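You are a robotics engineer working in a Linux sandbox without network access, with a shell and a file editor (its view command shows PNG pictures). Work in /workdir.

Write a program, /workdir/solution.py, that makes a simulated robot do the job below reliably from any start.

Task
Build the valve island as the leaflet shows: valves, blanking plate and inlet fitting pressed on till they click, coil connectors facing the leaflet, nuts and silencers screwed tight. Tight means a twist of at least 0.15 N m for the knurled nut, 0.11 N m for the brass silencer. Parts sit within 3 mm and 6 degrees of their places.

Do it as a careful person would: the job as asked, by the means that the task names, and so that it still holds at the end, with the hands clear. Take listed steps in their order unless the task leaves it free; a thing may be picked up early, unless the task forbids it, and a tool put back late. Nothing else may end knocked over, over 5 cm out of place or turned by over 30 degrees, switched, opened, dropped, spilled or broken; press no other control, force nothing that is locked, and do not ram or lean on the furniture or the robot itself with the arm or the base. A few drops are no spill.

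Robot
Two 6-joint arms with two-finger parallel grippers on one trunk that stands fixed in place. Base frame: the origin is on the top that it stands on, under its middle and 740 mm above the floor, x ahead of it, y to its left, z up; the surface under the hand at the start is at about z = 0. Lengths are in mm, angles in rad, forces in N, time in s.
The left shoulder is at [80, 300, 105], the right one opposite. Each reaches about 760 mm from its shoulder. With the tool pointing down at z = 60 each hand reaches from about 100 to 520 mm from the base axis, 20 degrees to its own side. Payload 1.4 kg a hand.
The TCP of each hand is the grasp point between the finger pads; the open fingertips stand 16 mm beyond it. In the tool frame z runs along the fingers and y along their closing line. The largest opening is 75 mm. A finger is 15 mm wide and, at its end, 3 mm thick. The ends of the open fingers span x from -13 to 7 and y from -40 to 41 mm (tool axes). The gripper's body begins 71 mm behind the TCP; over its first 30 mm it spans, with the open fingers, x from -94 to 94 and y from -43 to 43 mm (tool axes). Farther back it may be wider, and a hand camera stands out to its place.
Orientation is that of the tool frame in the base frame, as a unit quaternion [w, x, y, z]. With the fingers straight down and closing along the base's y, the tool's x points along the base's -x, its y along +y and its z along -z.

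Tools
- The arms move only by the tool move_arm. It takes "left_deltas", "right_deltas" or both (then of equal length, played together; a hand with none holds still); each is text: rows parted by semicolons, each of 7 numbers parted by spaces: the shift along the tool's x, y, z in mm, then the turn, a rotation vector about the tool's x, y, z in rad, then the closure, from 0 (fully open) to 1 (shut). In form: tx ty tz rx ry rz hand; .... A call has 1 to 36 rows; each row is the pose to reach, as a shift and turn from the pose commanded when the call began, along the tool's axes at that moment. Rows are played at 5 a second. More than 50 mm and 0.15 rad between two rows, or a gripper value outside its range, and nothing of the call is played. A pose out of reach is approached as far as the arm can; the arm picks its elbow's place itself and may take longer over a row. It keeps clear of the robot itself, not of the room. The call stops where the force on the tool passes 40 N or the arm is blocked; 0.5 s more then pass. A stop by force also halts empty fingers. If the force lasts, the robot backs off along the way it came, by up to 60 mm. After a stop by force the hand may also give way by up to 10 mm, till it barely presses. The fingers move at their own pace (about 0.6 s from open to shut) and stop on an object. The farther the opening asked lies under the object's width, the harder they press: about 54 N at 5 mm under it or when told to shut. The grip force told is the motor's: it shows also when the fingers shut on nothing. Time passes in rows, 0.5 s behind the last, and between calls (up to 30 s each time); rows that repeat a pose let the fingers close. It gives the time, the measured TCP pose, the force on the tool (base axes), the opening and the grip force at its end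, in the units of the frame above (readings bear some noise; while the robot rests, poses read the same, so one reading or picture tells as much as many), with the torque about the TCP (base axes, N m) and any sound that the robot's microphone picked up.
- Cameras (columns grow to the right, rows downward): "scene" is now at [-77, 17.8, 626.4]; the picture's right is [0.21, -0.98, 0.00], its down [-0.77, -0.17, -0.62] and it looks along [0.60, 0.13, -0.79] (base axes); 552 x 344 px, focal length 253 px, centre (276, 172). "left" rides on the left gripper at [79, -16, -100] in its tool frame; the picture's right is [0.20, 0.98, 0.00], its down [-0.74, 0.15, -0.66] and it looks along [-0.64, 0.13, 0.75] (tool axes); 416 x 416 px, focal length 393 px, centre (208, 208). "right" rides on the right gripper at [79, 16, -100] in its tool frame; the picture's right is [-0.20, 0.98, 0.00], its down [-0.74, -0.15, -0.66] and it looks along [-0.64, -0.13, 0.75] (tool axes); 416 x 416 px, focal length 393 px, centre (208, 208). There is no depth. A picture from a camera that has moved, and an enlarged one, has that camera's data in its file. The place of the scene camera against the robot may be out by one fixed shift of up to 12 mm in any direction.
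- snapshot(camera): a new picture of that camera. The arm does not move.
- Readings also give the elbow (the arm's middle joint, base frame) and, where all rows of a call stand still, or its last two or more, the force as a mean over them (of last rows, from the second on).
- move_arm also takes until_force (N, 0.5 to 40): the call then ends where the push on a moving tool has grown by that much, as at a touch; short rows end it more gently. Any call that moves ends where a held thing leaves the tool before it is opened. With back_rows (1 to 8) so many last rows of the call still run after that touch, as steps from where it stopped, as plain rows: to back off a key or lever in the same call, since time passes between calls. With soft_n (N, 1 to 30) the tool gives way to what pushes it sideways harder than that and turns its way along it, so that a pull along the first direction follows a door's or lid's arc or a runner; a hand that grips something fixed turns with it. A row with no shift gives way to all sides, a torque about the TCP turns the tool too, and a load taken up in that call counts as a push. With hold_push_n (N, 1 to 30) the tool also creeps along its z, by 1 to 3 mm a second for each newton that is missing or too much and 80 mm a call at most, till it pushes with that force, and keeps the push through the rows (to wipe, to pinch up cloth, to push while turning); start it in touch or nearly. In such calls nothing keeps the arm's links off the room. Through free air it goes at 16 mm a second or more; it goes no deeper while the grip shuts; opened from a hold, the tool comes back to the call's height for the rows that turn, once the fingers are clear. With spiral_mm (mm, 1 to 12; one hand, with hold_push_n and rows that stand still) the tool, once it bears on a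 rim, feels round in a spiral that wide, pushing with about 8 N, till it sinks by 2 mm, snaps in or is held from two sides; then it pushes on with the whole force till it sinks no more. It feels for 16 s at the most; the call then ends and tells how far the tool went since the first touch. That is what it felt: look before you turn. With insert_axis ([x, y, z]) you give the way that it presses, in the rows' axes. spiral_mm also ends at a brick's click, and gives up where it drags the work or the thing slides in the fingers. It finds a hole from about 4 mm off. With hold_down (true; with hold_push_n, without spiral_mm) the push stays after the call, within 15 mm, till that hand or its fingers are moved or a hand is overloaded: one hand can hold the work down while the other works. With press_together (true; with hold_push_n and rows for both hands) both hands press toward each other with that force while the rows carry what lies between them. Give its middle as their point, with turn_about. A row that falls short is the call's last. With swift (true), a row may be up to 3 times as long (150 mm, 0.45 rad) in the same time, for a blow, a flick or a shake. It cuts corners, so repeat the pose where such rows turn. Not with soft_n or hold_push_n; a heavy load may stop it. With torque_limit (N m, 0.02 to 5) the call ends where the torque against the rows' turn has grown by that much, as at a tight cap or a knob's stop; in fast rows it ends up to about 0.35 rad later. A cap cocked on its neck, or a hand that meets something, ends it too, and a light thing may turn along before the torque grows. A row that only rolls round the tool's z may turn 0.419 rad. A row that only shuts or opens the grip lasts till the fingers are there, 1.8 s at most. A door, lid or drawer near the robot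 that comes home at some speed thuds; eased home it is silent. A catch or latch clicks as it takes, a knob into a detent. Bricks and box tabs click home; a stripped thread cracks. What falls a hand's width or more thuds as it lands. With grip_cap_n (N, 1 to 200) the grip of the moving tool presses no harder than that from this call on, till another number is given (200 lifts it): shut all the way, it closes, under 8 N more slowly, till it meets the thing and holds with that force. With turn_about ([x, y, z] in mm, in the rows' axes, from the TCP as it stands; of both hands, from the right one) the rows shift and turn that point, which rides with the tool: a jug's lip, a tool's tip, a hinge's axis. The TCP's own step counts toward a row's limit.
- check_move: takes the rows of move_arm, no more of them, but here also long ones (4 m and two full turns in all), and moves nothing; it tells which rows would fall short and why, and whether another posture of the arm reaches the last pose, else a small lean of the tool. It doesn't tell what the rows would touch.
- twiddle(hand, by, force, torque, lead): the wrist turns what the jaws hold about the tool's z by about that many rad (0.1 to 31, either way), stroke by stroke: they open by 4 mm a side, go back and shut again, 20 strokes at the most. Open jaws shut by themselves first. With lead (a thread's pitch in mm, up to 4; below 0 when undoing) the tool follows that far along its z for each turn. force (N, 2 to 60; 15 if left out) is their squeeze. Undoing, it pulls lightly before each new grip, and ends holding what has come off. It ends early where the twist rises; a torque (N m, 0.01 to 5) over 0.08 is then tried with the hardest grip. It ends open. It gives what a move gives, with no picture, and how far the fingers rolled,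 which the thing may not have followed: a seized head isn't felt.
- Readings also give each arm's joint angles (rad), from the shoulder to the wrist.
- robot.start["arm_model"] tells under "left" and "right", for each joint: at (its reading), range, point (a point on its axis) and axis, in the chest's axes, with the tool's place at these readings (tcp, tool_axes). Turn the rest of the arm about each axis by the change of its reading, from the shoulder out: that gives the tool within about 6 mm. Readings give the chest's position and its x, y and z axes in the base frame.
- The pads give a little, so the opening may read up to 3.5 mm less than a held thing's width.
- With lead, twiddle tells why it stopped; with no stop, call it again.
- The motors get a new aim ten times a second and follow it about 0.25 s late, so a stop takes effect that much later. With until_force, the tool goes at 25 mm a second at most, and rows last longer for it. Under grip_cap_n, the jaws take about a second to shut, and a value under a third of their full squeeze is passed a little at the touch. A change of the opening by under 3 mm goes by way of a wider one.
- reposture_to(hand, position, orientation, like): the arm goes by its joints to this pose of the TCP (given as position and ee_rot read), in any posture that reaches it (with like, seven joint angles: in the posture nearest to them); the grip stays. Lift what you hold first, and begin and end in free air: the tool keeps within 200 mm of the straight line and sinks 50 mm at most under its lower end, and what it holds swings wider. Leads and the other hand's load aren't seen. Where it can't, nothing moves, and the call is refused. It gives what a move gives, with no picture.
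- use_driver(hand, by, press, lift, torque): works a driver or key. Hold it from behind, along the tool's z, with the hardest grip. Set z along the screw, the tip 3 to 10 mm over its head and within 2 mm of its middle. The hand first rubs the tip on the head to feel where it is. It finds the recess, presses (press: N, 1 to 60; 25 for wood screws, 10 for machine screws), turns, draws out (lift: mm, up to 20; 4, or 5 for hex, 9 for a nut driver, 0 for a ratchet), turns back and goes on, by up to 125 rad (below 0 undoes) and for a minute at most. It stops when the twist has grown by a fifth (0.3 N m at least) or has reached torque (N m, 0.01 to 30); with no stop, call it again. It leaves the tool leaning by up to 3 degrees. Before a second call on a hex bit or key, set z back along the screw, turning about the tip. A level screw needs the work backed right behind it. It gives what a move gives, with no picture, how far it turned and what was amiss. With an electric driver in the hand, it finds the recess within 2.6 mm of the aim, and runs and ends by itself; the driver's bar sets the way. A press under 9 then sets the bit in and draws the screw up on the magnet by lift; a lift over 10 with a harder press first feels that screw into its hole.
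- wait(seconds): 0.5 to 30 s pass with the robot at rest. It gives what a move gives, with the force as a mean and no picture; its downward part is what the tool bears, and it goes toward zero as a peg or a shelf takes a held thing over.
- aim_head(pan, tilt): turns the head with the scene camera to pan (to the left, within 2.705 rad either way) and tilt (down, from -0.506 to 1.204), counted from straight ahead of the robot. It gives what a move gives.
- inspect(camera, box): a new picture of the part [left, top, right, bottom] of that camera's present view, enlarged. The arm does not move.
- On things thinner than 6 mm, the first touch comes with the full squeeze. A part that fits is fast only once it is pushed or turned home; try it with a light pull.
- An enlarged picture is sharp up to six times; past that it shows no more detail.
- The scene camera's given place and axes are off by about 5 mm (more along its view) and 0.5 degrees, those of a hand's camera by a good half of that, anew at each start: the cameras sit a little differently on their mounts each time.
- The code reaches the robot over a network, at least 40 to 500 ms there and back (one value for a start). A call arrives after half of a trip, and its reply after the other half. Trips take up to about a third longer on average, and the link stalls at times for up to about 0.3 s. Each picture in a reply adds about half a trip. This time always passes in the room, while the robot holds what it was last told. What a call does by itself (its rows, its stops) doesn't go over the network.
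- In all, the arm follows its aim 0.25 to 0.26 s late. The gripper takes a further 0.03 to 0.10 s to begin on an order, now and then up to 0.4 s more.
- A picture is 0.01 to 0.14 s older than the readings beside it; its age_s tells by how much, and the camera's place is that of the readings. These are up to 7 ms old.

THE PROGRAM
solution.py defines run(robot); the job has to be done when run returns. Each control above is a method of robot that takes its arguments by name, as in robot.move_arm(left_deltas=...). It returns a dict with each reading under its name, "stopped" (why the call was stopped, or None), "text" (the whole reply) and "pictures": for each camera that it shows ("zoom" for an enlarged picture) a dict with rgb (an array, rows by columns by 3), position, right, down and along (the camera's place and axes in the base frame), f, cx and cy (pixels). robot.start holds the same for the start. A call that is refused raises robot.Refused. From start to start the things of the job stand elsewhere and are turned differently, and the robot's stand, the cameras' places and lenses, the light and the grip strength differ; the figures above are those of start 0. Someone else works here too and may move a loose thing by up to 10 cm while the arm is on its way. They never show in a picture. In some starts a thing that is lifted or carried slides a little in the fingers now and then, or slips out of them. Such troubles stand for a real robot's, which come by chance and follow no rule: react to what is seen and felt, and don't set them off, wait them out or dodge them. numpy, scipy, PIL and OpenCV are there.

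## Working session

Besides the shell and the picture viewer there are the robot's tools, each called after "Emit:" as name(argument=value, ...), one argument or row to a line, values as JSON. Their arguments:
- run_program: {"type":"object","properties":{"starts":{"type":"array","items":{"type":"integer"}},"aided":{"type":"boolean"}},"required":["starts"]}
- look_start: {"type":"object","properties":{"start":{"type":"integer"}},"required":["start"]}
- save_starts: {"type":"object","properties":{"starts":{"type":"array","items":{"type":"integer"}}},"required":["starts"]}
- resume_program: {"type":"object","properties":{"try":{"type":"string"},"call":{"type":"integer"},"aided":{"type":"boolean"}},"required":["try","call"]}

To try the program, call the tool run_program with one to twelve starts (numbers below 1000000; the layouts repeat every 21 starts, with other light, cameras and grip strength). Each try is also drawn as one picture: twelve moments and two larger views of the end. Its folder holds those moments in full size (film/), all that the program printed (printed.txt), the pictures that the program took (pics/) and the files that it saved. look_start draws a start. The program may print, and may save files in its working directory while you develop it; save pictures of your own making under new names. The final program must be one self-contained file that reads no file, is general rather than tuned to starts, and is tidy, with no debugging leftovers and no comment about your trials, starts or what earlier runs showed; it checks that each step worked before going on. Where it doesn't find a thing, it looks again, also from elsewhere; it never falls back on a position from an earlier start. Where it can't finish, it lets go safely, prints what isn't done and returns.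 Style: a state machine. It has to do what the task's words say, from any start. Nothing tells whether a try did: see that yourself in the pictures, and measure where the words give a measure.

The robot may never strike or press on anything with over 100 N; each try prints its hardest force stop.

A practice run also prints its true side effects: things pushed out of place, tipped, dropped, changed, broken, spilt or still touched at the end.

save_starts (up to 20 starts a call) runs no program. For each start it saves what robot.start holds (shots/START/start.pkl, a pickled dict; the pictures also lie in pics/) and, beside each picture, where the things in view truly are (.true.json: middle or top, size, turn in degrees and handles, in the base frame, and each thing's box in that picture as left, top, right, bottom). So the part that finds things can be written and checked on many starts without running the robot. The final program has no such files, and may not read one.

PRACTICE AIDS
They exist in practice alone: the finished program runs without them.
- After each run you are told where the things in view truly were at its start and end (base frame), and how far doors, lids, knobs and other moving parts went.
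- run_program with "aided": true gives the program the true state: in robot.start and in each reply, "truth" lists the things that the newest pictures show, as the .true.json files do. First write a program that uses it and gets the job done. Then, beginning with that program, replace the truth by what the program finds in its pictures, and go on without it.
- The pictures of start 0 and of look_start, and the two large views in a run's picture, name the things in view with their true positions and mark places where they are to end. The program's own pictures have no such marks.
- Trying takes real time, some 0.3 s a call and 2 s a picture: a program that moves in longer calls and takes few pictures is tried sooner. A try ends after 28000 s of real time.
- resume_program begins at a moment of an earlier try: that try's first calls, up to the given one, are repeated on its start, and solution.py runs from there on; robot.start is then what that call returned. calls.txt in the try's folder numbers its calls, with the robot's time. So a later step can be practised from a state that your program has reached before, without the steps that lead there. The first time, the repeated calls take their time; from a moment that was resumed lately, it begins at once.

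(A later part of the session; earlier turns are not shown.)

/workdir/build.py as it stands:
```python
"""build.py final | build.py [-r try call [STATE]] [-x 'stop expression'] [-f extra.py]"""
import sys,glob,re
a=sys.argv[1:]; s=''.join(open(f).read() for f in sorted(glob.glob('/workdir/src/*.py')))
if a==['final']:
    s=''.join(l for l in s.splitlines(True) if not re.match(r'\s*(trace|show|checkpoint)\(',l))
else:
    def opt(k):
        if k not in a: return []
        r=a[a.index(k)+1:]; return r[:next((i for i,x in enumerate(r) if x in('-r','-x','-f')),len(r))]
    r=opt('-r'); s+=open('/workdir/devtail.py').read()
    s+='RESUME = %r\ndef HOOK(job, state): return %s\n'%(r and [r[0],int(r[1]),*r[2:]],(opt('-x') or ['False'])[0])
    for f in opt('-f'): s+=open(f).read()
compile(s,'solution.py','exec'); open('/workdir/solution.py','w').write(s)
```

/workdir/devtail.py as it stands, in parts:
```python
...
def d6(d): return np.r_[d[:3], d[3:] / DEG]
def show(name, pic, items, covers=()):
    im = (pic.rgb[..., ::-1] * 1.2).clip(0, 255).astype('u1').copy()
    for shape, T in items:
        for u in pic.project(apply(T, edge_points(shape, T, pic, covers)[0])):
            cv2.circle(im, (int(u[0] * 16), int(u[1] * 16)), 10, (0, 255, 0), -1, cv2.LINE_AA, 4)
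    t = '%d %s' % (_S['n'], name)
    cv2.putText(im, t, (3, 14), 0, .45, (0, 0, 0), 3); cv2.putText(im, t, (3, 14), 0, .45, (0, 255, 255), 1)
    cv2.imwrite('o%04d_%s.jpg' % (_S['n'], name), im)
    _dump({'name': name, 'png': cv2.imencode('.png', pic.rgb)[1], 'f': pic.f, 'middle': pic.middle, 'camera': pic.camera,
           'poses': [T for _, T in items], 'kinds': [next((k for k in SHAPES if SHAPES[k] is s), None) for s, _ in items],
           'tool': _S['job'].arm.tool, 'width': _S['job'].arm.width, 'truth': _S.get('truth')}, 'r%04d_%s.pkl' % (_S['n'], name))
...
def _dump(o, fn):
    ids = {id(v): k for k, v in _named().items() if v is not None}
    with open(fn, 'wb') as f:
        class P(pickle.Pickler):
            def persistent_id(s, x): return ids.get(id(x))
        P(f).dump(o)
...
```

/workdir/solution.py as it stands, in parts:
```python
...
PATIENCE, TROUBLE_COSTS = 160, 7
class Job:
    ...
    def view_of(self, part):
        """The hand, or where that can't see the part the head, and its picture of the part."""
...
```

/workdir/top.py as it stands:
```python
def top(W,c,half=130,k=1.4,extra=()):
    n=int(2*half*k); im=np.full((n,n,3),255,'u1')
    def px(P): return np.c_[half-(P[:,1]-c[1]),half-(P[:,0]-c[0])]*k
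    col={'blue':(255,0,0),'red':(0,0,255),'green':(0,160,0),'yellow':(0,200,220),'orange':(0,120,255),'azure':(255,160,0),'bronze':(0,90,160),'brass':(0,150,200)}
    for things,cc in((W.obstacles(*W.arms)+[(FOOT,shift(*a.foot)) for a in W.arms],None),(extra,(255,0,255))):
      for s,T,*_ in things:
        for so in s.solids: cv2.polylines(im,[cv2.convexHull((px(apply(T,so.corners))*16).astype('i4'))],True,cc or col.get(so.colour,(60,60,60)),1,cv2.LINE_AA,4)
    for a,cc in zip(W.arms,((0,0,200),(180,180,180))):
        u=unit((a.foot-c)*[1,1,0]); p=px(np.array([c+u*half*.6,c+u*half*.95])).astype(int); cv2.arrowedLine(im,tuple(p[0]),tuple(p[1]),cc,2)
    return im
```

```bash
cd /workdir && cat src/i_plan.py; cat x_few.py x_stop.py dv.py
```

```text
# ----------------------------------------------------------------------------------------------------------
# Planning: ways for an arm, and the grips that bring a part to its place
# ----------------------------------------------------------------------------------------------------------

SELF_MARGIN, TRAVEL_MARGIN = 10.0, 22.0
FOLDED = np.array([0.0, -14.0, 110.0, 82.0, 0.0, 0.0]) * DEG

# Where the pads may take a part: the axis that they close along, the point between them, the width, and a penalty.
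VALVE_HOLDS = [(0, (0, -4, 16), 26, 0), (0, (0, -20, 22), 26, 1.5), (0, (0, 20, 19), 26, 2), (0, (0, -27, 28), 26, 5),
               (0, (0, 27, 24), 26, 5), (1, (0, 0, 17), 70, 8), (2, (0, -16, 17), 34, 1)]
STEM_WIDTH, STEM_PENALTY = 8.7, 6
HOLDS = {
    "plate": [(0, (0, 0, 12.5), 26, 0), (0, (0, -20, 12.5), 26, 2), (0, (0, 20, 12.5), 26, 2), (0, (0, 0, 8), 26, 1),
              (0, (0, 0, 4), 26, 1), (1, (0, 0, 12.5), 70, 8), (1, (0, 0, 4), 70, 8), (2, (0, 0, 8), 16, 1)],
    "coil": [(0, (0, -6, 14), 24, 0), (0, (0, -6, 21), 24, 1), (0, (0, -16, 24), 24, 4), (0, (0, 6, 23), 24, 4),
             (1, (0, 0, 14), 44, 3), (2, (0, -8, 14), 28, 1)],
    "nut": [(0, (0, 0, 12), 22, 0), (0, (0, 0, 8), 22, 1), (0, (0, 0, 5), 22, 2), (2, (0, 0, 8), 16, 4),
            (2, (6, 0, 8), 16, 5)],
    "silencer": [(0, (0, 0, 27), 16, 0), (0, (0, 0, 35), 16, 1.5), (0, (0, 3, 27), 16, 2), (0, (0, -3, 27), 16, 2),
                 (2, (0, 0, 21.5), 43, 5), (2, (4.5, 0, 21.5), 43, 7)],
    "fitting": [(0, (0, 0, 28), 17.5, 0), (0, (0, 0, 34), 17.5, 1.5), (0, (0, 3, 29), 17.5, 2),
                (0, (0, -3, 29), 17.5, 2), (2, (0, 0, 20), 40, 5), (2, (4.5, 0, 20), 40, 7)],
    **{colour: VALVE_HOLDS for colour in VALVE_COLOURS},
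}


def bearing(arm, point):
    return math.atan2(*(point - arm.foot)[1::-1])


def clearance(arm, q, obstacles, opening=None, most=TRAVEL_MARGIN):
    """How far the arm and its load keep off the obstacles and off the arm itself; bulky links count 3 mm less."""
    body = arm.body(q, arm.width if opening is None else opening)
    front = body[:1] + ([(arm.load.shape, body[0][1] @ arm.load.T)] if arm.load and opening is None else [])
    own = gap(front + body[1:3], [(FOOT, shift(*arm.foot)), body[5]], SELF_MARGIN)
    if own < SELF_MARGIN:
        return own - SELF_MARGIN
    return min(gap(front, obstacles, most), gap(body[1:], obstacles, most + 3) - 3, lowest(body[1:]) - 3)


def height(arm, q):
    """Of the lowest point of the hand and its load."""
    hand = arm.body(q, arm.width)[:3]
    return lowest(hand + ([(arm.load.shape, hand[0][1] @ arm.load.T)] if arm.load else []))


def ways_up(arm, q):
    """Postures over q at several levels, reached by the shoulder alone or straight up."""
    found, turned = [], q
    for level in (85, 135, 190):
        while height(arm, turned) < level and turned[1] > -45 * DEG:
            turned = turned - np.eye(6)[1] * DEG
        straight = arm.above(arm.true_pose(q), [max(level - height(arm, q), 0)])[0]
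        found += [up for up in (turned, straight, (straight + [q[0], *FOLDED[1:5], q[5]]) / 2)
                  if height(arm, up) > level - 25 and arm.rooms(up).min() > -2 * DEG]
    return list(dict.fromkeys(map(tuple, found)))


def plan_route(arm, goal, obstacles):
    """Joint postures that take the arm to the goal: up, across, if need be folded, and down."""
    @functools.lru_cache(maxsize=None)
    def clear(a, b, enough):
        between = np.linspace(a, b, int(np.abs(np.subtract(b, a)) @ [600, 600, 400, 250, 180, 130] / 35) + 2)
        return all(min(clearance(arm, q, obstacles), height(arm, q)) >= enough for q in between[1:])

    start, goal = tuple(arm.q), tuple(goal)
    crossings = sorted(itertools.product(*(enumerate(ways_up(arm, np.array(q))) for q in (start, goal))),
                       key=lambda pair: pair[0][0] + pair[1][0])
    routes = [[goal]] * int(norm(offset(arm.true_pose(np.array(goal)), arm.tool)[:2]) < 60)
    routes += [[up, over, goal] for (_, up), (_, over) in crossings]
    routes += [[up, *((q[0], *FOLDED[1:5], roll) for q in (start, goal)), over, goal]
               for (_, up), (_, over) in crossings for roll in (0, -90 * DEG, 90 * DEG)]
    leaving, arriving = (min(clearance(arm, q, obstacles), height(arm, q)) for q in np.array([start, goal]))

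    def passable(route, slack):
        needs = [TRAVEL_MARGIN - 4 * slack] * len(route)
        needs[0] = min(needs[0], leaving - 2 - slack)
        needs[-1] = min(needs[-1], arriving - 2 - slack)
        return all(map(clear, [start] + route, route, needs))

    usable = (np.array(route) for slack in (0, 2, 4) for route in routes if passable(route, slack))
    route = next(filter(arm.permits, itertools.islice(usable, 30)), None)
    if route is None:
        raise Trouble(f"no clear way for the {arm.side} arm")
    return route


def plan_view(world, arm, target, distance=220, roll=0.0, part=None):
    """A posture from which the hand's camera looks down on the target past the fingers, as steeply as it can."""
    sight = unit(arm.mount[:3, 2] - 0.2 * arm.mount[:3, 1])
    poses, costs = [], []
    for tilt, sway, twist, stretch in itertools.product(range(-20, 66, 5), (0, -20, 20),
                                                        (0, -40, 40, -75, 75, -110, 110), (1, 1.25, 1.6, 2)):
        R = pointing_down(bearing(arm, target), tilt * DEG) @ rx(sway * DEG) @ rz(roll + twist * DEG)
        poses.append(pose(R, target - R @ (arm.mount[:3, 3] + distance * stretch * sight)))
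        costs.append(math.acos(-R[2] @ sight) / DEG + 40 * stretch + 0.6 * abs(sway) + 0.5 * abs(twist) - 2 * min(tilt, 0))
    postures, room = arm.postures(np.array(poses))
    options, obstacles = [], world.obstacles(arm, part)
    for i in np.argsort(costs):
        q, eye = postures[i], apply(poses[i], arm.mount[:3, 3])
        if options and costs[i] > min(options)[0]:
            break
        if room[i] > 3 * DEG and height(arm, q) > 85 and clearance(arm, q, obstacles, most=25) >= 25:
            hidden = any(shape.hides(apply(inv(T), [target]), apply(inv(T), eye), -1)[0] for shape, T, _ in obstacles)
            options.append((costs[i] + 70 * hidden + 10 * (45 - arm.self_gap(q, world.arms)), i))
    if not options:
        raise Trouble(f"no view for the {arm.side} hand")
    return postures[min(options)[1]]


@functools.lru_cache(maxsize=None)
def grips(kind):
    """All ways to hold a part: the tool's poses in the part's frame, the widths and the penalties."""
    found = []
    for axis, point, width, penalty in HOLDS[kind]:
        for side in (1,) if kind in ROUND and axis == 0 else (1, -1):
            y, z = side * np.eye(3)[axis], np.eye(3)[axis - 1]
            for turn in np.arange(36) * 10 * DEG:
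                tool = pose(np.c_[np.cross(y, z), y, z] @ ry(turn), point) @ shift(*-PAD)
                found.append((tool, width, penalty))
    if kind in VALVE_COLOURS:
        for yaw, tilt in itertools.product(range(0, 360, 15), (-20, 0, 15, 30, 40, 50, 56, 62, 66)):
            tool = pose(pointing_down(yaw * DEG, tilt * DEG), (0, STEM_Y, 48 + abs(tilt) / 8)) @ shift(*-PAD)
            found.append((tool, STEM_WIDTH, STEM_PENALTY))
    return tuple(np.array(column) for column in zip(*found))


def off_the_table(tools):
    """Which of these poses of the tool keep the hand's camera, heel and fingertips above the table."""
    points, least = np.array([[90, 0, -115, 1], [-99, 0, -58, 1], [7, 0, 16, 1], [-4, 0, 16, 1]]), [19, 5, -1.5, -1.5]
    return (tools[..., 2, :] @ points.T > least).all(-1)


def best_opening(arm, tool, width, obstacles):
    """The opening for fingers that come down round a part of this width, and the play that they then have."""
    q, high = arm.above(tool, (0, 40))
    options = []
    for spare in (9, 6, 4, 2.5):
        opening = min(width + 2 * spare, FULL_OPENING)
        play = min((opening - width) / 2, clearance(arm, q, obstacles, opening, 9))
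        if options and play <= options[-1][1] and opening < options[-1][0]:
            break
        options.append((opening, play))
    opening, play = options[-1]
    return opening, min(play, clearance(arm, high, obstacles, opening, 9))


def collide(tools, opening, obstacles):
    """A quick test: which of these poses of the tool, all near one another, put the hand into an obstacle."""
    fingers = finger_shape(opening)
    points = np.vstack([fingers.corners, fingers.rim[fingers.rim[:, 2] > -45][::2], GRIPPER.solids[0].corners, (90, 0, -115)])
    points = (points @ tools[:, :3, :3].transpose(0, 2, 1) + tools[:, None, :3, 3]).reshape(-1, 3)
    inside = np.zeros(len(points), bool)
    for shape, T, _ in obstacles:
        if shape.distance(apply(inv(T), tools[:1, :3, 3]))[0] < 150:
            local = apply(inv(T), points)
            near = ((local > shape.low - 1) & (local < shape.high + 1)).all(1)
            inside[near] |= shape.distance(local[near]) < 1
    return inside.reshape(len(tools), -1).any(1)


class Move:
    """An arm takes a part that lies at `source` with the tool at `grip` in the part's frame, and brings it to `target`."""

    def __init__(self, arm, grip, width, play, source, target, final):
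        self.arm, self.grip, self.width, self.play = arm, grip, width, play
        self.source, self.target, self.final, self.troubles = source, target, final, 0


def plan_move(world, part, slot, aside=False, coming=()):
    """The first move of the cheapest series that brings a part to its slot, or None.

    Between two moves the part is set down, to be taken anew from another side or by the other arm.
    aside: the first move has to end on a free spot of the table.
    coming: things that are not there yet, but are to count as obstacles.
    """
    tools, widths, penalties = grips(part.kind)
    stops = [part.T, world.M @ shift(z=slot.rests_at) @ slot.seat]
    for spot, rest in itertools.product(world.free_spots(part), rest_poses(part.kind)[:1 if upright(part.T) else None]):
        yaws = [0] if part.kind in ROUND and abs(rest[2, 2]) > 0.9 else np.arange(12) * 30 * DEG
        stops += [pose(rz(yaw), spot) @ rest for yaw in yaws]
    spins = np.array([pose(rz(a)) for a in np.arange(24 if part.kind in ROUND else 1) * 15 * DEG])
    hands = (np.array(stops)[:, None] @ spins)[:, :, None] @ tools

    # A stable part may be let go askew, where the hand would otherwise meet the table.
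    askew = np.zeros(hands.shape[:3])
    for _ in range(0 if upright(part.T) or part.kind in ("silencer", "fitting") else 2):
        low = ~off_the_table(hands) & (np.arange(len(stops)) > 1)[:, None, None]
        askew += low
        for side in (-1, 1):
            chosen = low & (side * hands[..., 2, 0] > 0.4)
            hands[chosen] = shift(z=2) @ hands[chosen] @ about(ry(-side * 10 * DEG), PAD)

    slant = np.abs(hands[..., 2, 1])
    usable = (slant < (0.7 if part.stray else 0.14)) & (hands[..., 2, 2] < -0.38) & off_the_table(hands)
    usable[0] &= hands[0, ..., 2, :] @ [*TIP, 1] > (slant[0] - 0.14) * (widths / 2 + 12) - 1.5
    usable[1:] &= slant[1:] < 0.14
    usable[1] &= not slot.thread or widths < 30
    for stop, width in itertools.product((0, 1), set(widths)):
        chosen = usable[stop] & (widths == width)
        if chosen.any():
            usable[stop, chosen] = ~collide(hands[stop, chosen], width + 5, [*world.obstacles(part, *world.arms), *coming])
    rise = np.zeros(hands.shape)
    rise[1, ..., 2, 3] = slot.meets_at - slot.rests_at + 8
    costs = np.full((len(world.arms), *usable.shape), np.inf)
    for arm, cost in zip(world.arms, costs):
        room = np.minimum(arm.postures(hands[usable])[1], arm.postures((hands + rise)[usable])[1]) / DEG
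        room -= 2 * (np.nonzero(usable)[0] == 1)
        cost[usable] = np.where(room > 2.5, np.clip(9 - room, 0, None) ** 2 / 6, np.inf)
        if slot.thread:
            first_stroke = np.cumprod([np.isfinite(np.roll(cost[1], k, 0)) for k in range(12)], 0).sum(0)
            cost[1] += 20 / (1 + first_stroke)
        cost[1] += 25 * np.clip(-0.55 - hands[1, ..., 2, 0], 0, None)
        cost += 4 * hands[..., 2, 0] ** 2 + 30 * slant ** 2 + penalties + 2 * askew + 4 * (arm is not world.arms[0])
        cost += np.clip(4 - (hands[..., 2, :] @ [*TIP, 1]), 0, None)
        for T in world.failed_poses:
            cost += 6 * (apart(hands, T) < 15)
        for T in world.barred_poses[arm.side]:
            cost[apart(hands, T) < 15] = np.inf

    # Nearness to other things is dear to reckon, so it is added only for the grips of the series that looks best.
    # The longer that goes on, the more of it is put up with.
    plays = {}
    for attempt in range(1200):
        series = cheapest_series(np.where(askew > 0, np.inf, costs), costs, aside)
        if series is None:
            return None
        if plays.keys() >= set(series):
            (a, _, _, g), (_, stop, _, _) = series[:2]
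            source, target = (hands[index[1:]] @ inv(tools[g]) for index in series[:2])
            return Move(world.arms[a], tools[g], widths[g], plays[series[0]], source, target, stop == 1)
        for index in set(series) - plays.keys():
            arm, hand, g = world.arms[index[0]], hands[index[1:]], index[3]
            obstacles = [*world.in_the_way_of(arm, part), *coming]
            play = plays[index] = best_opening(arm, hand, widths[g], obstacles)[1]
            fits = gap([(GRIPPER, tools[g]), (CAMERAS[arm.side], tools[g])], [(part.shape, pose())], 4) >= 4
            costs[index] += max(0.0, 7 - play) ** 2 / 3 if play > 1.2 and fits else np.inf
            own = arm.self_gap(arm.postures(hand)[0], world.arms)
            costs[index] += max(0.0, 35 - own) ** 2 / 30 if own > 0 else np.inf
        costs[tuple(zip(*plays))] -= 0.1 * (attempt > 150)
    return None


def cheapest_series(taking, leaving, aside):
    """Indices (arm, stop, spin, grip), by turns of taking and leaving the part, from stop 0 to stop 1; or None."""
    take, leave = taking.min(2), leaving.min(2)
    to_go = [np.where(np.arange(take.shape[1]) == 1, 0, np.inf)]
    for _ in range(3):
        holding = (leave + to_go[-1][:, None]).min(1, keepdims=True)
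        to_go.append(np.minimum(to_go[-1], 8 + (take + holding).min((0, 2))))
    to_go[-1][:1 + aside] = np.inf
    series, stop = [], 0
    while stop != 1:
        onward = leave + to_go.pop()[:, None]
        total = take[:, stop] + onward.min(1)
        if not np.isfinite(total.min()):
            return None
        a, g = np.unravel_index(total.argmin(), total.shape)
        series.append((a, stop, taking[a, stop, :, g].argmin(), g))
        stop = onward[a, :, g].argmin()
        series.append((a, stop, leaving[a, stop, :, g].argmin(), g))
    return series


def lowest_point(things, R):
    """The point that meets a level surface first, of things that the tool carries at the orientation R."""
    corners = np.vstack([apply(T, shape.corners) for shape, T in things])
    heights = corners @ R[2]
    return corners[heights < heights.min() + 0.8].mean(0)


def plan_press(world, arm, slot, seat):
    """How to bear down on a part at its seat: the tool's pose, the point of it that touches, and the opening.

    The fingers keep off a valve's override button: they straddle it, or touch in front of it. They reach round a coil.
    """
    all_round = range(0, 360, 30)
    touches = [(slot.shape.high * UP, 8, all_round)]
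    if slot.kind in VALVE_COLOURS:
        touches = [((0, -4, 34), 14, (90, -90)), ((0, -21, 34), 0, all_round)]
    if slot.kind == "coil":
        touches = [((0, COIL_HOLE_Y, 12), 33, (90, -90)), ((0, COIL_HOLE_Y, 20), 31, (90, -90))]
    obstacles, options = world.obstacles(arm, slot) + [(slot.shape, shift(z=-9) @ seat)], []
    for rank, (point, opening, yaws) in enumerate(touches):
        for tilt, yaw in itertools.product(range(-20, 41, 10), yaws):
            R = pointing_down(yaw_of(seat) + yaw * DEG, tilt * DEG)
            contact = lowest_point([(finger_shape(opening), pose())], R)
            tool = pose(R, apply(seat, point) - R @ contact)
            postures, room = arm.postures(np.array([shift(z=10) @ tool, tool]))
            if room.min() > 2.5 * DEG and (play := clearance(arm, postures[1], obstacles, opening, 7)) > 2:
                cost = 40 * rank + abs(tilt) / 2 - 3 * play - min(room.min() / DEG, 10) + abs(postures[1, 5])
                options.append((cost + 3 * max(25 - arm.self_gap(postures[1], world.arms), 0), tool, contact, opening))
    if not options:
        raise Trouble("no room to press")
    return min(options, key=lambda option: option[0])[1:]


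def useful_shifts(arm, part, obstacles):
    """Clear shifts over the table that take a part into the open and within easy reach of the arm, the best first."""
    found = []
    for heading in bearing(arm, part.middle) + np.arange(24) * 15 * DEG:
        steps = np.r_[0, 24:201:8][:, None] * rz(heading)[:, 0]
        gaps = np.array([gap([(part.shape, shift(*step) @ part.T)], obstacles) for step in steps])
        strain = np.clip(np.abs(norm(part.middle + steps - arm.foot) - 350) - 170, 0, None)
        costs = 0.5 * strain - gaps + 0.1 * norm(steps)
        costs[np.minimum.accumulate(gaps) < min(gaps[0] - 1, 12)] = np.inf
        if costs.argmin():
            found.append((costs.min(), steps[costs.argmin()]))
    return [step for _, step in sorted(found, key=lambda f: f[0])]


def resting_lift(things, tool, part):
    """How far the tool has to be raised till the things that it carries are clear of a part."""
    lift = 0.0
    for shape, T in things:
        points, down = apply(inv(tool @ T) @ part.T, part.shape.rim), -(tool @ T)[2, :3]
        for planes in (solid.planes for solid in shape.solids):
            pace = planes[:, :3] @ down + 1e-9
            crossings = (planes[:, 3:] + 1 - planes[:, :3] @ points.T) / pace[:, None]
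            enter, leave = crossings[pace < 0].max(0), crossings[pace > 0].min(0)
            lift = leave[leave > enter].max(initial=lift)
    return lift


# The tool starts at a pose and moves by a step. Where it can't get down behind the part, it rides on its far edge.
Push = collections.namedtuple("Push", "tool contact step riding")
PUSH_ANGLES = np.array(list(itertools.product((*range(-56, 0, 8), *range(0, 77, 4)), (0, -15, 15),
                                              (0, -45, 45, -70, 70, -90, 90, -105, 105))))


def plan_push(arm, part, obstacles, opening=0, load=(), margin=2 * DEG):
    """How the closed fingers, or the (shape, pose) that they hold, can push or rake a part to a better place; or None."""
    pusher = [(finger_shape(opening), pose()), *load]
    tilt, sway, roll = PUSH_ANGLES.T * DEG
    turns = pointing_down(bearing(arm, part.middle) + sway, tilt) @ rz(roll)
    contacts = np.array([lowest_point(pusher, R) for R in turns])
    hands = pose(turns, -np.einsum("nij,nj->ni", turns, contacts))
    awkward = np.abs(PUSH_ANGLES) @ [1, 0.2, 0.05]

    def clear(tool, step):
        tools = np.array([shift(*step * share) @ tool for share in np.linspace(0, 1, 6)] + [shift(z=15) @ tool])
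        postures, room = arm.postures(tools)
        return (room.min() > margin and all(clearance(arm, q, obstacles, opening, 3) >= 3 for q in postures)
                and all(gap([(shape, T @ held) for shape, held in load], obstacles, 5) >= 5 for T in tools)
                and all(arm.self_gap(q, [arm]) > 5 for q in (*postures, *arm.above(tool, [50]))))

    for step in useful_shifts(arm, part, obstacles)[:7]:
        way, options = unit(step), []
        line = part.middle * [1, 1, 0] + (lowest([(part.shape, part.T)]) + 5) * UP - np.arange(60)[:, None] * way
        rear = line[np.flatnonzero(part.shape.distance(apply(inv(part.T), line + 5 * UP)) < 0.5).max(initial=0)]
        for beyond in (16, 10):
            tools = shift(*(rear - beyond * way)) @ hands
            hopeful = (contacts[:, 2] > 10) & (arm.postures(shift(z=20) @ tools)[1] > margin)
            for i in sorted(np.flatnonzero(hopeful), key=awkward.__getitem__):
                lift = resting_lift(pusher, tools[i], part)
                edge = resting_lift(pusher, shift(*way * (beyond + 2)) @ tools[i], part)
                tool = shift(z=lift) @ tools[i]
                if 0.3 * beyond + lift <= edge < 34 and clear(tool, step):
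                    options.append((awkward[i] - beyond, Push(tool, contacts[i], step, lift > 0)))
                    break
        if options:
            return min(options, key=lambda option: option[0])[1]
    return None


def plan_rake(world, arm, part):
    """A long part that the arm can take by one end to rake in a part beyond its reach, and that move; or None."""
    options = []
    for rake in world.loose:
        if rake is not part and rake.kind in ("plate", "coil", *VALVE_COLOURS):
            tools, widths, _ = grips(rake.kind)
            hands = rake.T @ tools
            usable = (np.abs(hands[:, 2, 1]) < 0.14) & (hands[:, 2, 2] < -0.45) & off_the_table(hands) & (widths < 30)
            for g in np.flatnonzero(usable & (arm.postures(hands)[1] > 4 * DEG)):
                if all(apart(hands[g], T) > 15 for T in world.failed_poses + world.barred_poses[arm.side]):
                    options.append((apply(inv(tools[g]), rake.shape.corners)[:, 2].max(), rake, tools[g], widths[g]))
    tries = 0
    for _, rake, grip, width in sorted(options, key=lambda option: -option[0]):
        play = best_opening(arm, rake.T @ grip, width, world.in_the_way_of(arm, rake))[1]
        if play > 3 and arm.self_gap(arm.postures(rake.T @ grip)[0], world.arms) > 25 and tries < 5:
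            tries += 1
            if plan_push(arm, part, world.in_the_way_of(arm, part), width, [(rake.shape, inv(grip))]):
                return rake, Move(arm, grip, width, play, rake.T, rake.T, False)
    return None


def plan_strokes(arm, centre, drop, opening, obstacles):
    """The longest clockwise run of tool poses whose fingers reach down round a point, and can sink with it by drop."""
    runs = []
    for tilt in (0, 8, 15, 22, 30):
        hand = pose(pointing_down(0, tilt * DEG)) @ shift(*-PAD)
        hand = shift(z=-lowest([(finger_shape(opening), hand)])) @ hand
        tools = np.array([pose(rz(bearing(arm, centre) + a * DEG), centre) for a in np.arange(105, -106, -7.5)]) @ hand
        postures, room = arm.postures(shift(z=-drop) @ tools)
        room = np.minimum(room, arm.postures(tools)[1])
        usable = [r > 2 * DEG and clearance(arm, q, obstacles, opening, 3) >= 2 for q, r in zip(postures, room)]
        for good, run in itertools.groupby(range(len(tools)), usable.__getitem__):
            run = tools[list(run)]
            runs.append((good * len(run) - 0.15 * tilt, run))
    worth, run = max(runs, key=lambda r: r[0])
    if worth <= 0:
        raise Trouble("no room to turn")
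    return run


_all_slots=island_slots
def island_slots(order):
    c='yellow' if int(_S['robot'].start['left_position'][0]*10)%2 else 'green'
    return [s for s in _all_slots(order) if c in str(s)]
_rec=Job.recover
def _recover(job):
    _S['recs']=_S.get('recs',0)+1
    if _S['recs']>MAXREC: raise _Stop()
    return _rec(job)
Job.recover=_recover
MAXREC=9
"""offline access to the records of dev runs"""
import os; os.environ['OPENBLAS_NUM_THREADS']='1'
import glob
for _f in sorted(glob.glob('/workdir/src/*.py'))+['/workdir/devtail.py']: exec(compile(open(_f).read(),_f,'exec'))
np.set_printoptions(precision=2,suppress=True,linewidth=200)
from mont import mont
def trace(*a): print(*map(_fmt,a))
def show(*a): pass
class _R: Refused=KeyError
_S['robot']=_R
def rd(r): return sorted(glob.glob('/workdir/runs/*'+r))[-1]+'/'
def job(r,n): _R.start=pickle.load(open(rd(r)+'start.pkl','rb')); return _load(rd(r)+'c%04d.pkl'%n)[0]
def recf(fn):
    d=_load(fn); d['pic']=Picture({'rgb':cv2.imdecode(d['png'],1),'f':d['f'],'cx':d['middle'][0]+.5,'cy':d['middle'][1]+.5},d['camera']); return d
def rec(r,n): return recf(glob.glob(rd(r)+'r%04d_*'%n)[0])
def overlay(pic,items,covers=(),k=1,gain=1.2):
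    im=cv2.resize((pic.rgb[...,::-1]*gain).clip(0,255).astype('u1'),None,fx=k,fy=k,interpolation=cv2.INTER_CUBIC)
    for it in items:
        pts,_=edge_points(it[0],it[1],pic,covers)
        for u in pic.project(apply(it[1],pts)):
            u=(u+.5)*k-.5
            cv2.circle(im,(int(u[0]*16),int(u[1]*16)),10,it[2] if len(it)>2 else (0,255,0),-1,cv2.LINE_AA,4)
    return im
def label(im,t):
    cv2.putText(im,str(t),(3,14),0,.45,(0,0,0),3); cv2.putText(im,str(t),(3,14),0,.45,(0,255,255),1); return im
import json
def pics(r,a=0,b=10**9):
    """(call, file) of the saved pictures"""
    fs=sorted(glob.glob(rd(r)+'pics/*.png'),key=lambda f:int(os.path.basename(f).split('_')[0])); fs=[f for f in fs if not os.path.basename(f).startswith('000_')]
    ns=[int(l.split()[0]) for l in open(rd(r)+'calls.txt') if re.search(r's (snapshot|inspect)',l)]
    assert len(ns)==len(fs),(len(ns),len(fs))
    return [(n,f) for n,f in zip(ns,fs) if a<=n<=b]
def picdata(f):
    j=json.load(open(f[:-3]+'json')); j['rgb']=cv2.imread(f)[...,::-1]; return j
```

```bash
cd /workdir && cat dry.py dall; cat src/f_see.py | head -60
```

```text
"""decision logic over the layouts with the skills stubbed out"""
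from t14 import *
exec(open('top.py').read())
def checkpoint(*a): pass
def trace(*a):
    if a[0]=='TROUBLE': OUT.append('!!'+str(a[1])); J.patience-=60+100*bool(os.environ.get('ONE')); cv2.imwrite('tmp/stuck%d.png'%S,label(top(J.world,J.part.middle,220,.8),'%d %s %d'%(S,J.part.kind,norm(J.part.middle-J.world.arms[0].foot))))
import dev; dev.checkpoint=checkpoint; dev.trace=trace
def put(A,q): A.told=A.commanded=inv(A.bias)@A.tool_pose(q)
Arm.picture=lambda *a:None
Arm.permits=lambda *a,**k:True
def travel(w,goal):
    global GOAL; GOAL=goal
    r=plan_route(w.arm,goal,w.world.obstacles(w.arm)); put(w.arm,goal)
Worker.set_opening=lambda *a:None; Worker.travel=travel; Worker.move=lambda w,p:put(w.arm,p[-1])
class Dry(Job):
    def calibrate(j): j.arm.calibrated=True; OUT.append('CAL'); return State.CHOOSE
    def examine(j):
        W,p=j.world,j.part; arm=min(W.arms,key=lambda a:abs(norm(p.middle-a.foot)-330)-150*(a is j.arm))
        if not j.employ(arm): return State.CALIBRATE
        j.view_of(p); p.checked=True; return State.CHOOSE
    def fetch(j):
        m,p,A=j.move,j.part,j.arm; T=m.source@m.grip; g=A.self_gap(A.postures(T)[0],j.world.arms)
        OUT.append(p.kind[:3]+'%s%d%s%s%s'%('' if A is j.world.arms[0] else 'O',round(-math.asin(T[2,0])/DEG),'w' if m.width>40 else 's' if m.width<10 else '','(%.0f)'%m.play if m.play<3.5 else '','<%d>'%g if g<20 else '')+('' if m.final else '>'))
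        A.width=m.width+10; j.worker.approach(T,max(T[2,3],apply(p.T,p.shape.corners)[:,2].max())+22-T[2,3])
        j.world.loose.remove(p); A.load=Part(p.kind,inv(m.grip),1,1); put(A,A.above(T,[25])[0])
        return State.PUSH if j.pushed else State.INSERT if m.final else State.SET_DOWN
    def set_down(j):
        j.worker.approach(j.move.target@j.move.grip,14); j.arm.load=None; j.worker.rise(60)
        j.part.T=j.move.target; j.part.spaced=True; j.world.loose.append(j.part); return State.EXAMINE
    def insert(j):
        s=j.slot; j.worker.approach(j.move.target@j.move.grip,s.meets_at-s.rests_at+12); j.arm.load=None; j.worker.rise(40)
        if s.thread:
            r=plan_strokes(j.arm,apply(j.world.M@s.seat,(s.thread.grip_height+s.rests_at)*UP),s.rests_at,HOLDS[s.kind][0][2]+13,j.world.obstacles(j.arm,*[x for x in j.world.slots if x.seat[0,3]==s.seat[0,3]]))
            if len(r)<17: OUT.append('[%d]'%(len(r)*7.5-7.5))
        s.filled=True; v=s.under.under if s.kind=='nut' else s
        if v.clicks:
            t0=time.time(); T,c,o=plan_press(j.world,j.arm,v,j.world.M@v.seat); j.arm.width=o; j.worker.approach(T,9); j.worker.rise(55)
            if os.environ.get('P'): OUT.append('P%d/%d/%.0f/%.1fs'%(o,-math.asin(T[2,0])/DEG,clearance(j.arm,j.arm.postures(T)[0],j.world.obstacles(j.arm,v),o),time.time()-t0))
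        s.filled=s.fast=s.done=True; return State.CHOOSE
    def push(j):
        A,p=j.arm,j.pushed; d=plan_push(A,p,j.world.obstacles(p,A),*((j.move.width,[(A.load.shape,A.load.T)]) if A.load else ()))
        OUT.append('PUSH:%s@%d/t%d/%d%s'%(p.kind[:3],norm(p.middle-A.foot),math.acos(-d.tool[2,2])/DEG+.5,norm(d.step),'r'*int(d.riding)))
        A.width=A.width if A.load else 0; j.worker.approach(d.tool,50)
        p.T=shift(*d.step)@p.T; put(A,A.above(shift(*d.step)@d.tool,[70])[0]); return State.SET_DOWN if A.load else State.CHOOSE
    def search(j): OUT.append('SEARCH'); return None
    def recover(j): j.arm.load=None; return State.CHOOSE
    def finish(j): return None
for S in map(int,sys.argv[1:]):
    W=make(S); OUT=[]; t0=time.time(); J=Dry.__new__(Dry); J.world=W; J.head=type('H',(),{'picture':lambda *a:OUT.append('HEAD')})(); J.worker=Worker(W.arms[0],W); J.robot=type('R',(),{'Refused':KeyError})
    J.slot=J.part=J.move=J.pushed=None; J.most_done,J.patience=0,PATIENCE; W.arms[0].calibrated=True
    for A in W.arms:
        q=A.q; A.errors=ERROR_USUAL.copy(); A.errors[3]=float(os.environ.get('J4',-2))*DEG; A.bias=A.reading_bias(A.errors); A.home=A.swung_out if A is W.arms[0] else A.drawn_in; put(A,A.home)
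    for p in W.loose: p.checked=p.spaced=False
    J.run(State.CHOOSE)
    print(S,'%.0fs'%(time.time()-t0),'done',J.most_done,'moves',len(OUT),' '.join(o for o in OUT if os.environ.get('ALL') or not re.fullmatch(r'[a-z]{3}-?\d+>?',o)),flush=True)
#!/bin/bash
cd /workdir; printf "%s\n" ${@:-$(seq 0 19)} | xargs -P2 -I{} bash -c "timeout ${TO:-100} ./py dry.py {} 2>&1 | tail -n 4 || echo {} timeout" | sort -n | cut -c1-330
# ----------------------------------------------------------------------------------------------------------
# Finding the manifold and reading the leaflet
# ----------------------------------------------------------------------------------------------------------

def plane_pixels(picture, T, xs, ys):
    """Where a grid in the x-y plane of the pose T lies in the picture."""
    x, y = np.meshgrid(xs, ys)
    return picture.project(apply(T, np.dstack([x, y, 0 * x])))


def search(shape, T, picture, point, span, turns=(0,), covers=(), grain=1.5):
    """The pose near T, turned about the vertical through a point and slid in the picture, that fits best."""
    found = []
    for turn in turns:
        turned = about(rz(turn), point) @ T
        scores, slides = slide_scores(shape, turned, picture, span, grain, covers)
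        best = np.unravel_index(scores.argmax(), scores.shape)
        found.append((scores[best], swing(turned, picture, point, slides[best])))
    return max(found, key=lambda f: f[0])[1]


def spot_manifold(picture):
    """A rough pose of the manifold, up to a half turn, from its row of dark gaskets; None if there is no such row."""
    grain = 4.0
    xs, ys = np.arange(-200, 1000, grain), np.arange(-800, 800, grain)
    plan = sample(picture.tones[..., 0], plane_pixels(picture, shift(z=DECK), xs, ys))
    grid = np.dstack(np.meshgrid(*[np.arange(-38, 39) * grain] * 2))
    found = []
    for yaw in np.arange(0, math.pi, 5 * DEG):
        along, across = np.abs(grid @ rz(yaw)[:2, :2]).transpose(2, 0, 1)
        pitch = STATIONS[1] - STATIONS[0]
        inside = ((along < 2.5 * pitch + 8) & (across < 32)).astype(np.float32)
        stripes = inside * np.clip(-3 * np.cos(2 * math.pi * along / pitch), -1, 1).astype(np.float32)
        stripes -= inside * stripes.sum() / inside.sum()
        match, mean, square = (cv2.filter2D(image, -1, kernel / inside.sum())
                               for image, kernel in ((plan, stripes), (plan, inside), (plan * plan, inside)))
        match /= np.sqrt(np.maximum(square - mean * mean, 0) + 0.02)
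        row, column = np.unravel_index(match.argmax(), match.shape)
        found.append((match.max(), pose(rz(yaw), (xs[column], ys[row], 0))))
    match, T = max(found, key=lambda f: f[0])
    return T if match > 0.45 else None


def fit_manifold(picture, rough):
    """The manifold's pose from one that spot_manifold gave, or None."""
    fits = [fit_edges(MANIFOLD, rough @ pose(rz(turn)) @ shift(-STATIONS[2]), [picture], [20, 20, 1, 0.005, 0.005, 0.1],
                      reach=12, rounds=7) for turn in (0, math.pi)]
    best = max(fits, key=lambda f: f.support)
    trace("manifold", [f.support for f in fits])
    return best.T if best.support > 0.6 else None


def on_table(T, picture, point):
    """T levelled, and moved along the line of sight to one of its points till it stands on the table."""
    R = rz(yaw_of(T))
    return pose(R, picture.on_level(picture.project(apply(T, point)), point[2]) - R @ point)


def find_rack(picture, M):
    """The pose of the empty rack that is screwed down between the manifold and the leaflet, or None."""
```

```bash
cd /workdir && cat tm.py | head -20; python3 tm.py 039_start0 2>&1 | tail -25; free -m; nproc; ls runs | tail -12; du -sh runs; df -h /workdir | tail -1
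```

```text
import os,sys,glob
d=sorted(glob.glob('/workdir/runs/*'+sys.argv[1]))[-1]; L=[l.split() for l in open(d+'/log.txt') if l.startswith('==')]
tot={}
for a,b in zip(L,L[1:]):
    r=os.path.getmtime(d+'/c%04d.pkl'%int(b[1]))-os.path.getmtime(d+'/c%04d.pkl'%int(a[1])); x=tot.setdefault(a[3],[0,0,0,0])
    x[0]+=1; x[1]+=int(b[1])-int(a[1]); x[2]+=int(b[2][1:])-int(a[2][1:]); x[3]+=r
for k,v in tot.items(): print(k,'n %d calls %d sim %d real %d'%tuple(v))
FIND_MANIFOLD n 1 calls 8 sim 8 real 13
READ_LEAFLET n 1 calls 2 sim 0 real 2
SURVEY n 1 calls 25 sim 30 real 80
CALIBRATE n 2 calls 30 sim 47 real 61
CHOOSE n 52 calls 2 sim 4 real 3
EXAMINE n 27 calls 88 sim 169 real 203
PUSH n 5 calls 58 sim 145 real 175
FETCH n 20 calls 309 sim 440 real 429
SET_DOWN n 2 calls 17 sim 33 real 47
RECOVER n 4 calls 8 sim 15 real 15
INSERT n 17 calls 295 sim 371 real 581
SEAT n 16 calls 86 sim 161 real 201
VERIFY n 27 calls 54 sim 0 real 53
SCREW n 6 calls 302 sim 743 real 907
PRESS n 3 calls 27 sim 51 real 45
               total        used        free      shared  buff/cache   available
Mem:            3984         345        3664          13         197        3638
Swap:              0           0           0
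2
038_start4
038_start5
038_start7
038_start9
039_start0
039_start10
039_start13
039_start17
039_start3
039_start4
039_start8
039_start9
5.0G	runs
/dev/vda        252G  6.6G   75G   9% /
```

```bash
cd /workdir && cp -r src bak/src_040pre && python3 - <<'E'
s=open('devtail.py').read()
s=s.replace("""def show(name, pic, items, covers=()):
""","""def _pd(pic): return {'png': cv2.imencode('.png', pic.rgb)[1], 'f': pic.f, 'middle': pic.middle, 'camera': pic.camera, 'covers': getattr(pic, 'covers', [])}
def show(name, pic, items, covers=()):
    if name == 'stray':
        _dump({'pics': [_pd(p) for p in pic], 'args': covers, 'poses': [T for _, T in items], 'truth': _S.get('truth'), 'M': _S['job'].world.M}, 's%04d.pkl' % _S['n'])
        for i, p in enumerate(pic): show('stray%d' % i, p, items)
        return
""")
open('devtail.py','w').write(s)
s=open('dry.py').read()
s=s.replace("j.view_of(p); p.checked","j.view_of(p.middle,p); p.checked").replace("J.most_done,J.patience=0,PATIENCE;","J.most_done,J.patience,J.searches,J.peers_left=0,PATIENCE,0,0;")
open('dry.py','w').write(s)
E
cat t14.py | head -40; python3 build.py; python3 -m pyflakes solution.py 2>&1 | head; (J4=-6 TO=280 ./dall > tmp/dall.txt 2>&1 &) ; bash tr 039 | grep -i slip | head
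```

```text
from dev import *
LL=pickle.load(open('tmp/LL.pkl','rb'))
def make(s):
    D=survey(s); M=D['M']; dz=shift(z=-M[2,3]); M=dz@M
    for p in [D['man']]+[p for _,p in D['tiles']]: p.camera=dz@p.camera
    class r: start=pickle.load(open('shots/%d/start.pkl'%s,'rb'))
    arms=[Arm(r,h) for h in('left','right')]
    for A,q in zip(arms,D['q']): A.told=A.commanded=inv(A.bias)@A.tool_pose(q)
    W=World(sorted(arms,key=lambda a:norm(a.foot-M[:3,3]))); W.M=M=pose(rz(yaw_of(M)),M[:3,3]); L=LL[s]
    W.fixtures+=[(MANIFOLD,M,4),(MANIFOLD_BASE,M,4),(RACK,find_rack(D['man'],M) if find_rack(D['man'],M) is not None else M@shift(-97,122),4),(EASEL,pose(rz(yaw_of(L)),L[:3,3]*[1,1,0]),8)]
    W.slots=island_slots(('blue','red','plate','green','yellow'))
    fn='tmp/W%d.pkl'%s
    if os.path.exists(fn): W.loose,W.bare=pickle.load(open(fn,'rb'))
    else:
        tab=table_colour(D['man'],M)
        for (x,y),p in D['tiles']:
            c=apply(M,[x,y,0]); W.notice(type('H',(),{'table':tab}),p,c,112); p._tones=None
        W.forget_surplus(); pickle.dump((W.loose,W.bare),open(fn,'wb'))
    return W
def handle(W,p,slot,until_grip=False):
    txt=p.kind[:3]+':'; A=W.arms[0]
    for i in range(6):
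        m=plan_move(W,p,slot)
        if m is None:
            txt+='NONE(%d)'%norm(p.middle-A.foot); ob=W.obstacles(p,A); d=plan_push(A,p,ob)
            if d is None:
                r=plan_rake(W,A,p)
                if r is None: return txt+'!!!'
                d=plan_push(A,p,ob,r[1].width,[(r[0].shape,inv(r[1].grip))]); txt+='R'+r[0].kind[:3]+'%d'%d.contact[2]
            txt+='S%d/%d/%d%s'%(math.acos(-d.tool[2,2])/DEG+.5,A.postures(d.tool)[0][5]/DEG,norm(d.step),'r'*int(d.riding)); p.T=shift(*d.step)@p.T; continue
        if until_grip: break
        T=m.source@m.grip; pl=m.play
        txt+='%s%d%s%s'%('m' if m.arm is A else 'O',round(-math.asin(T[2,0])/DEG),'w' if m.width>40 else '','(%.0f)'%pl if pl<4 else '')
        g=m.arm.self_gap(m.arm.postures(T)[0],W.arms[1:]); txt+='<%d>'%g if g<30 else ''
        if m.final: break
        p.T=m.target
    return txt
if __name__=='__main__':
  for s in map(int,sys.argv[1:]):
    W=make(s); out=[]; t0=time.time()
python3.13: No module named pyflakes
  734 INSERT: the coil has slipped out
  319 SET_DOWN: the plate has slipped out
  379 SET_DOWN: the blue has slipped out +404 SET_DOWN
  1513 SET_DOWN: the nut has slipped out
```

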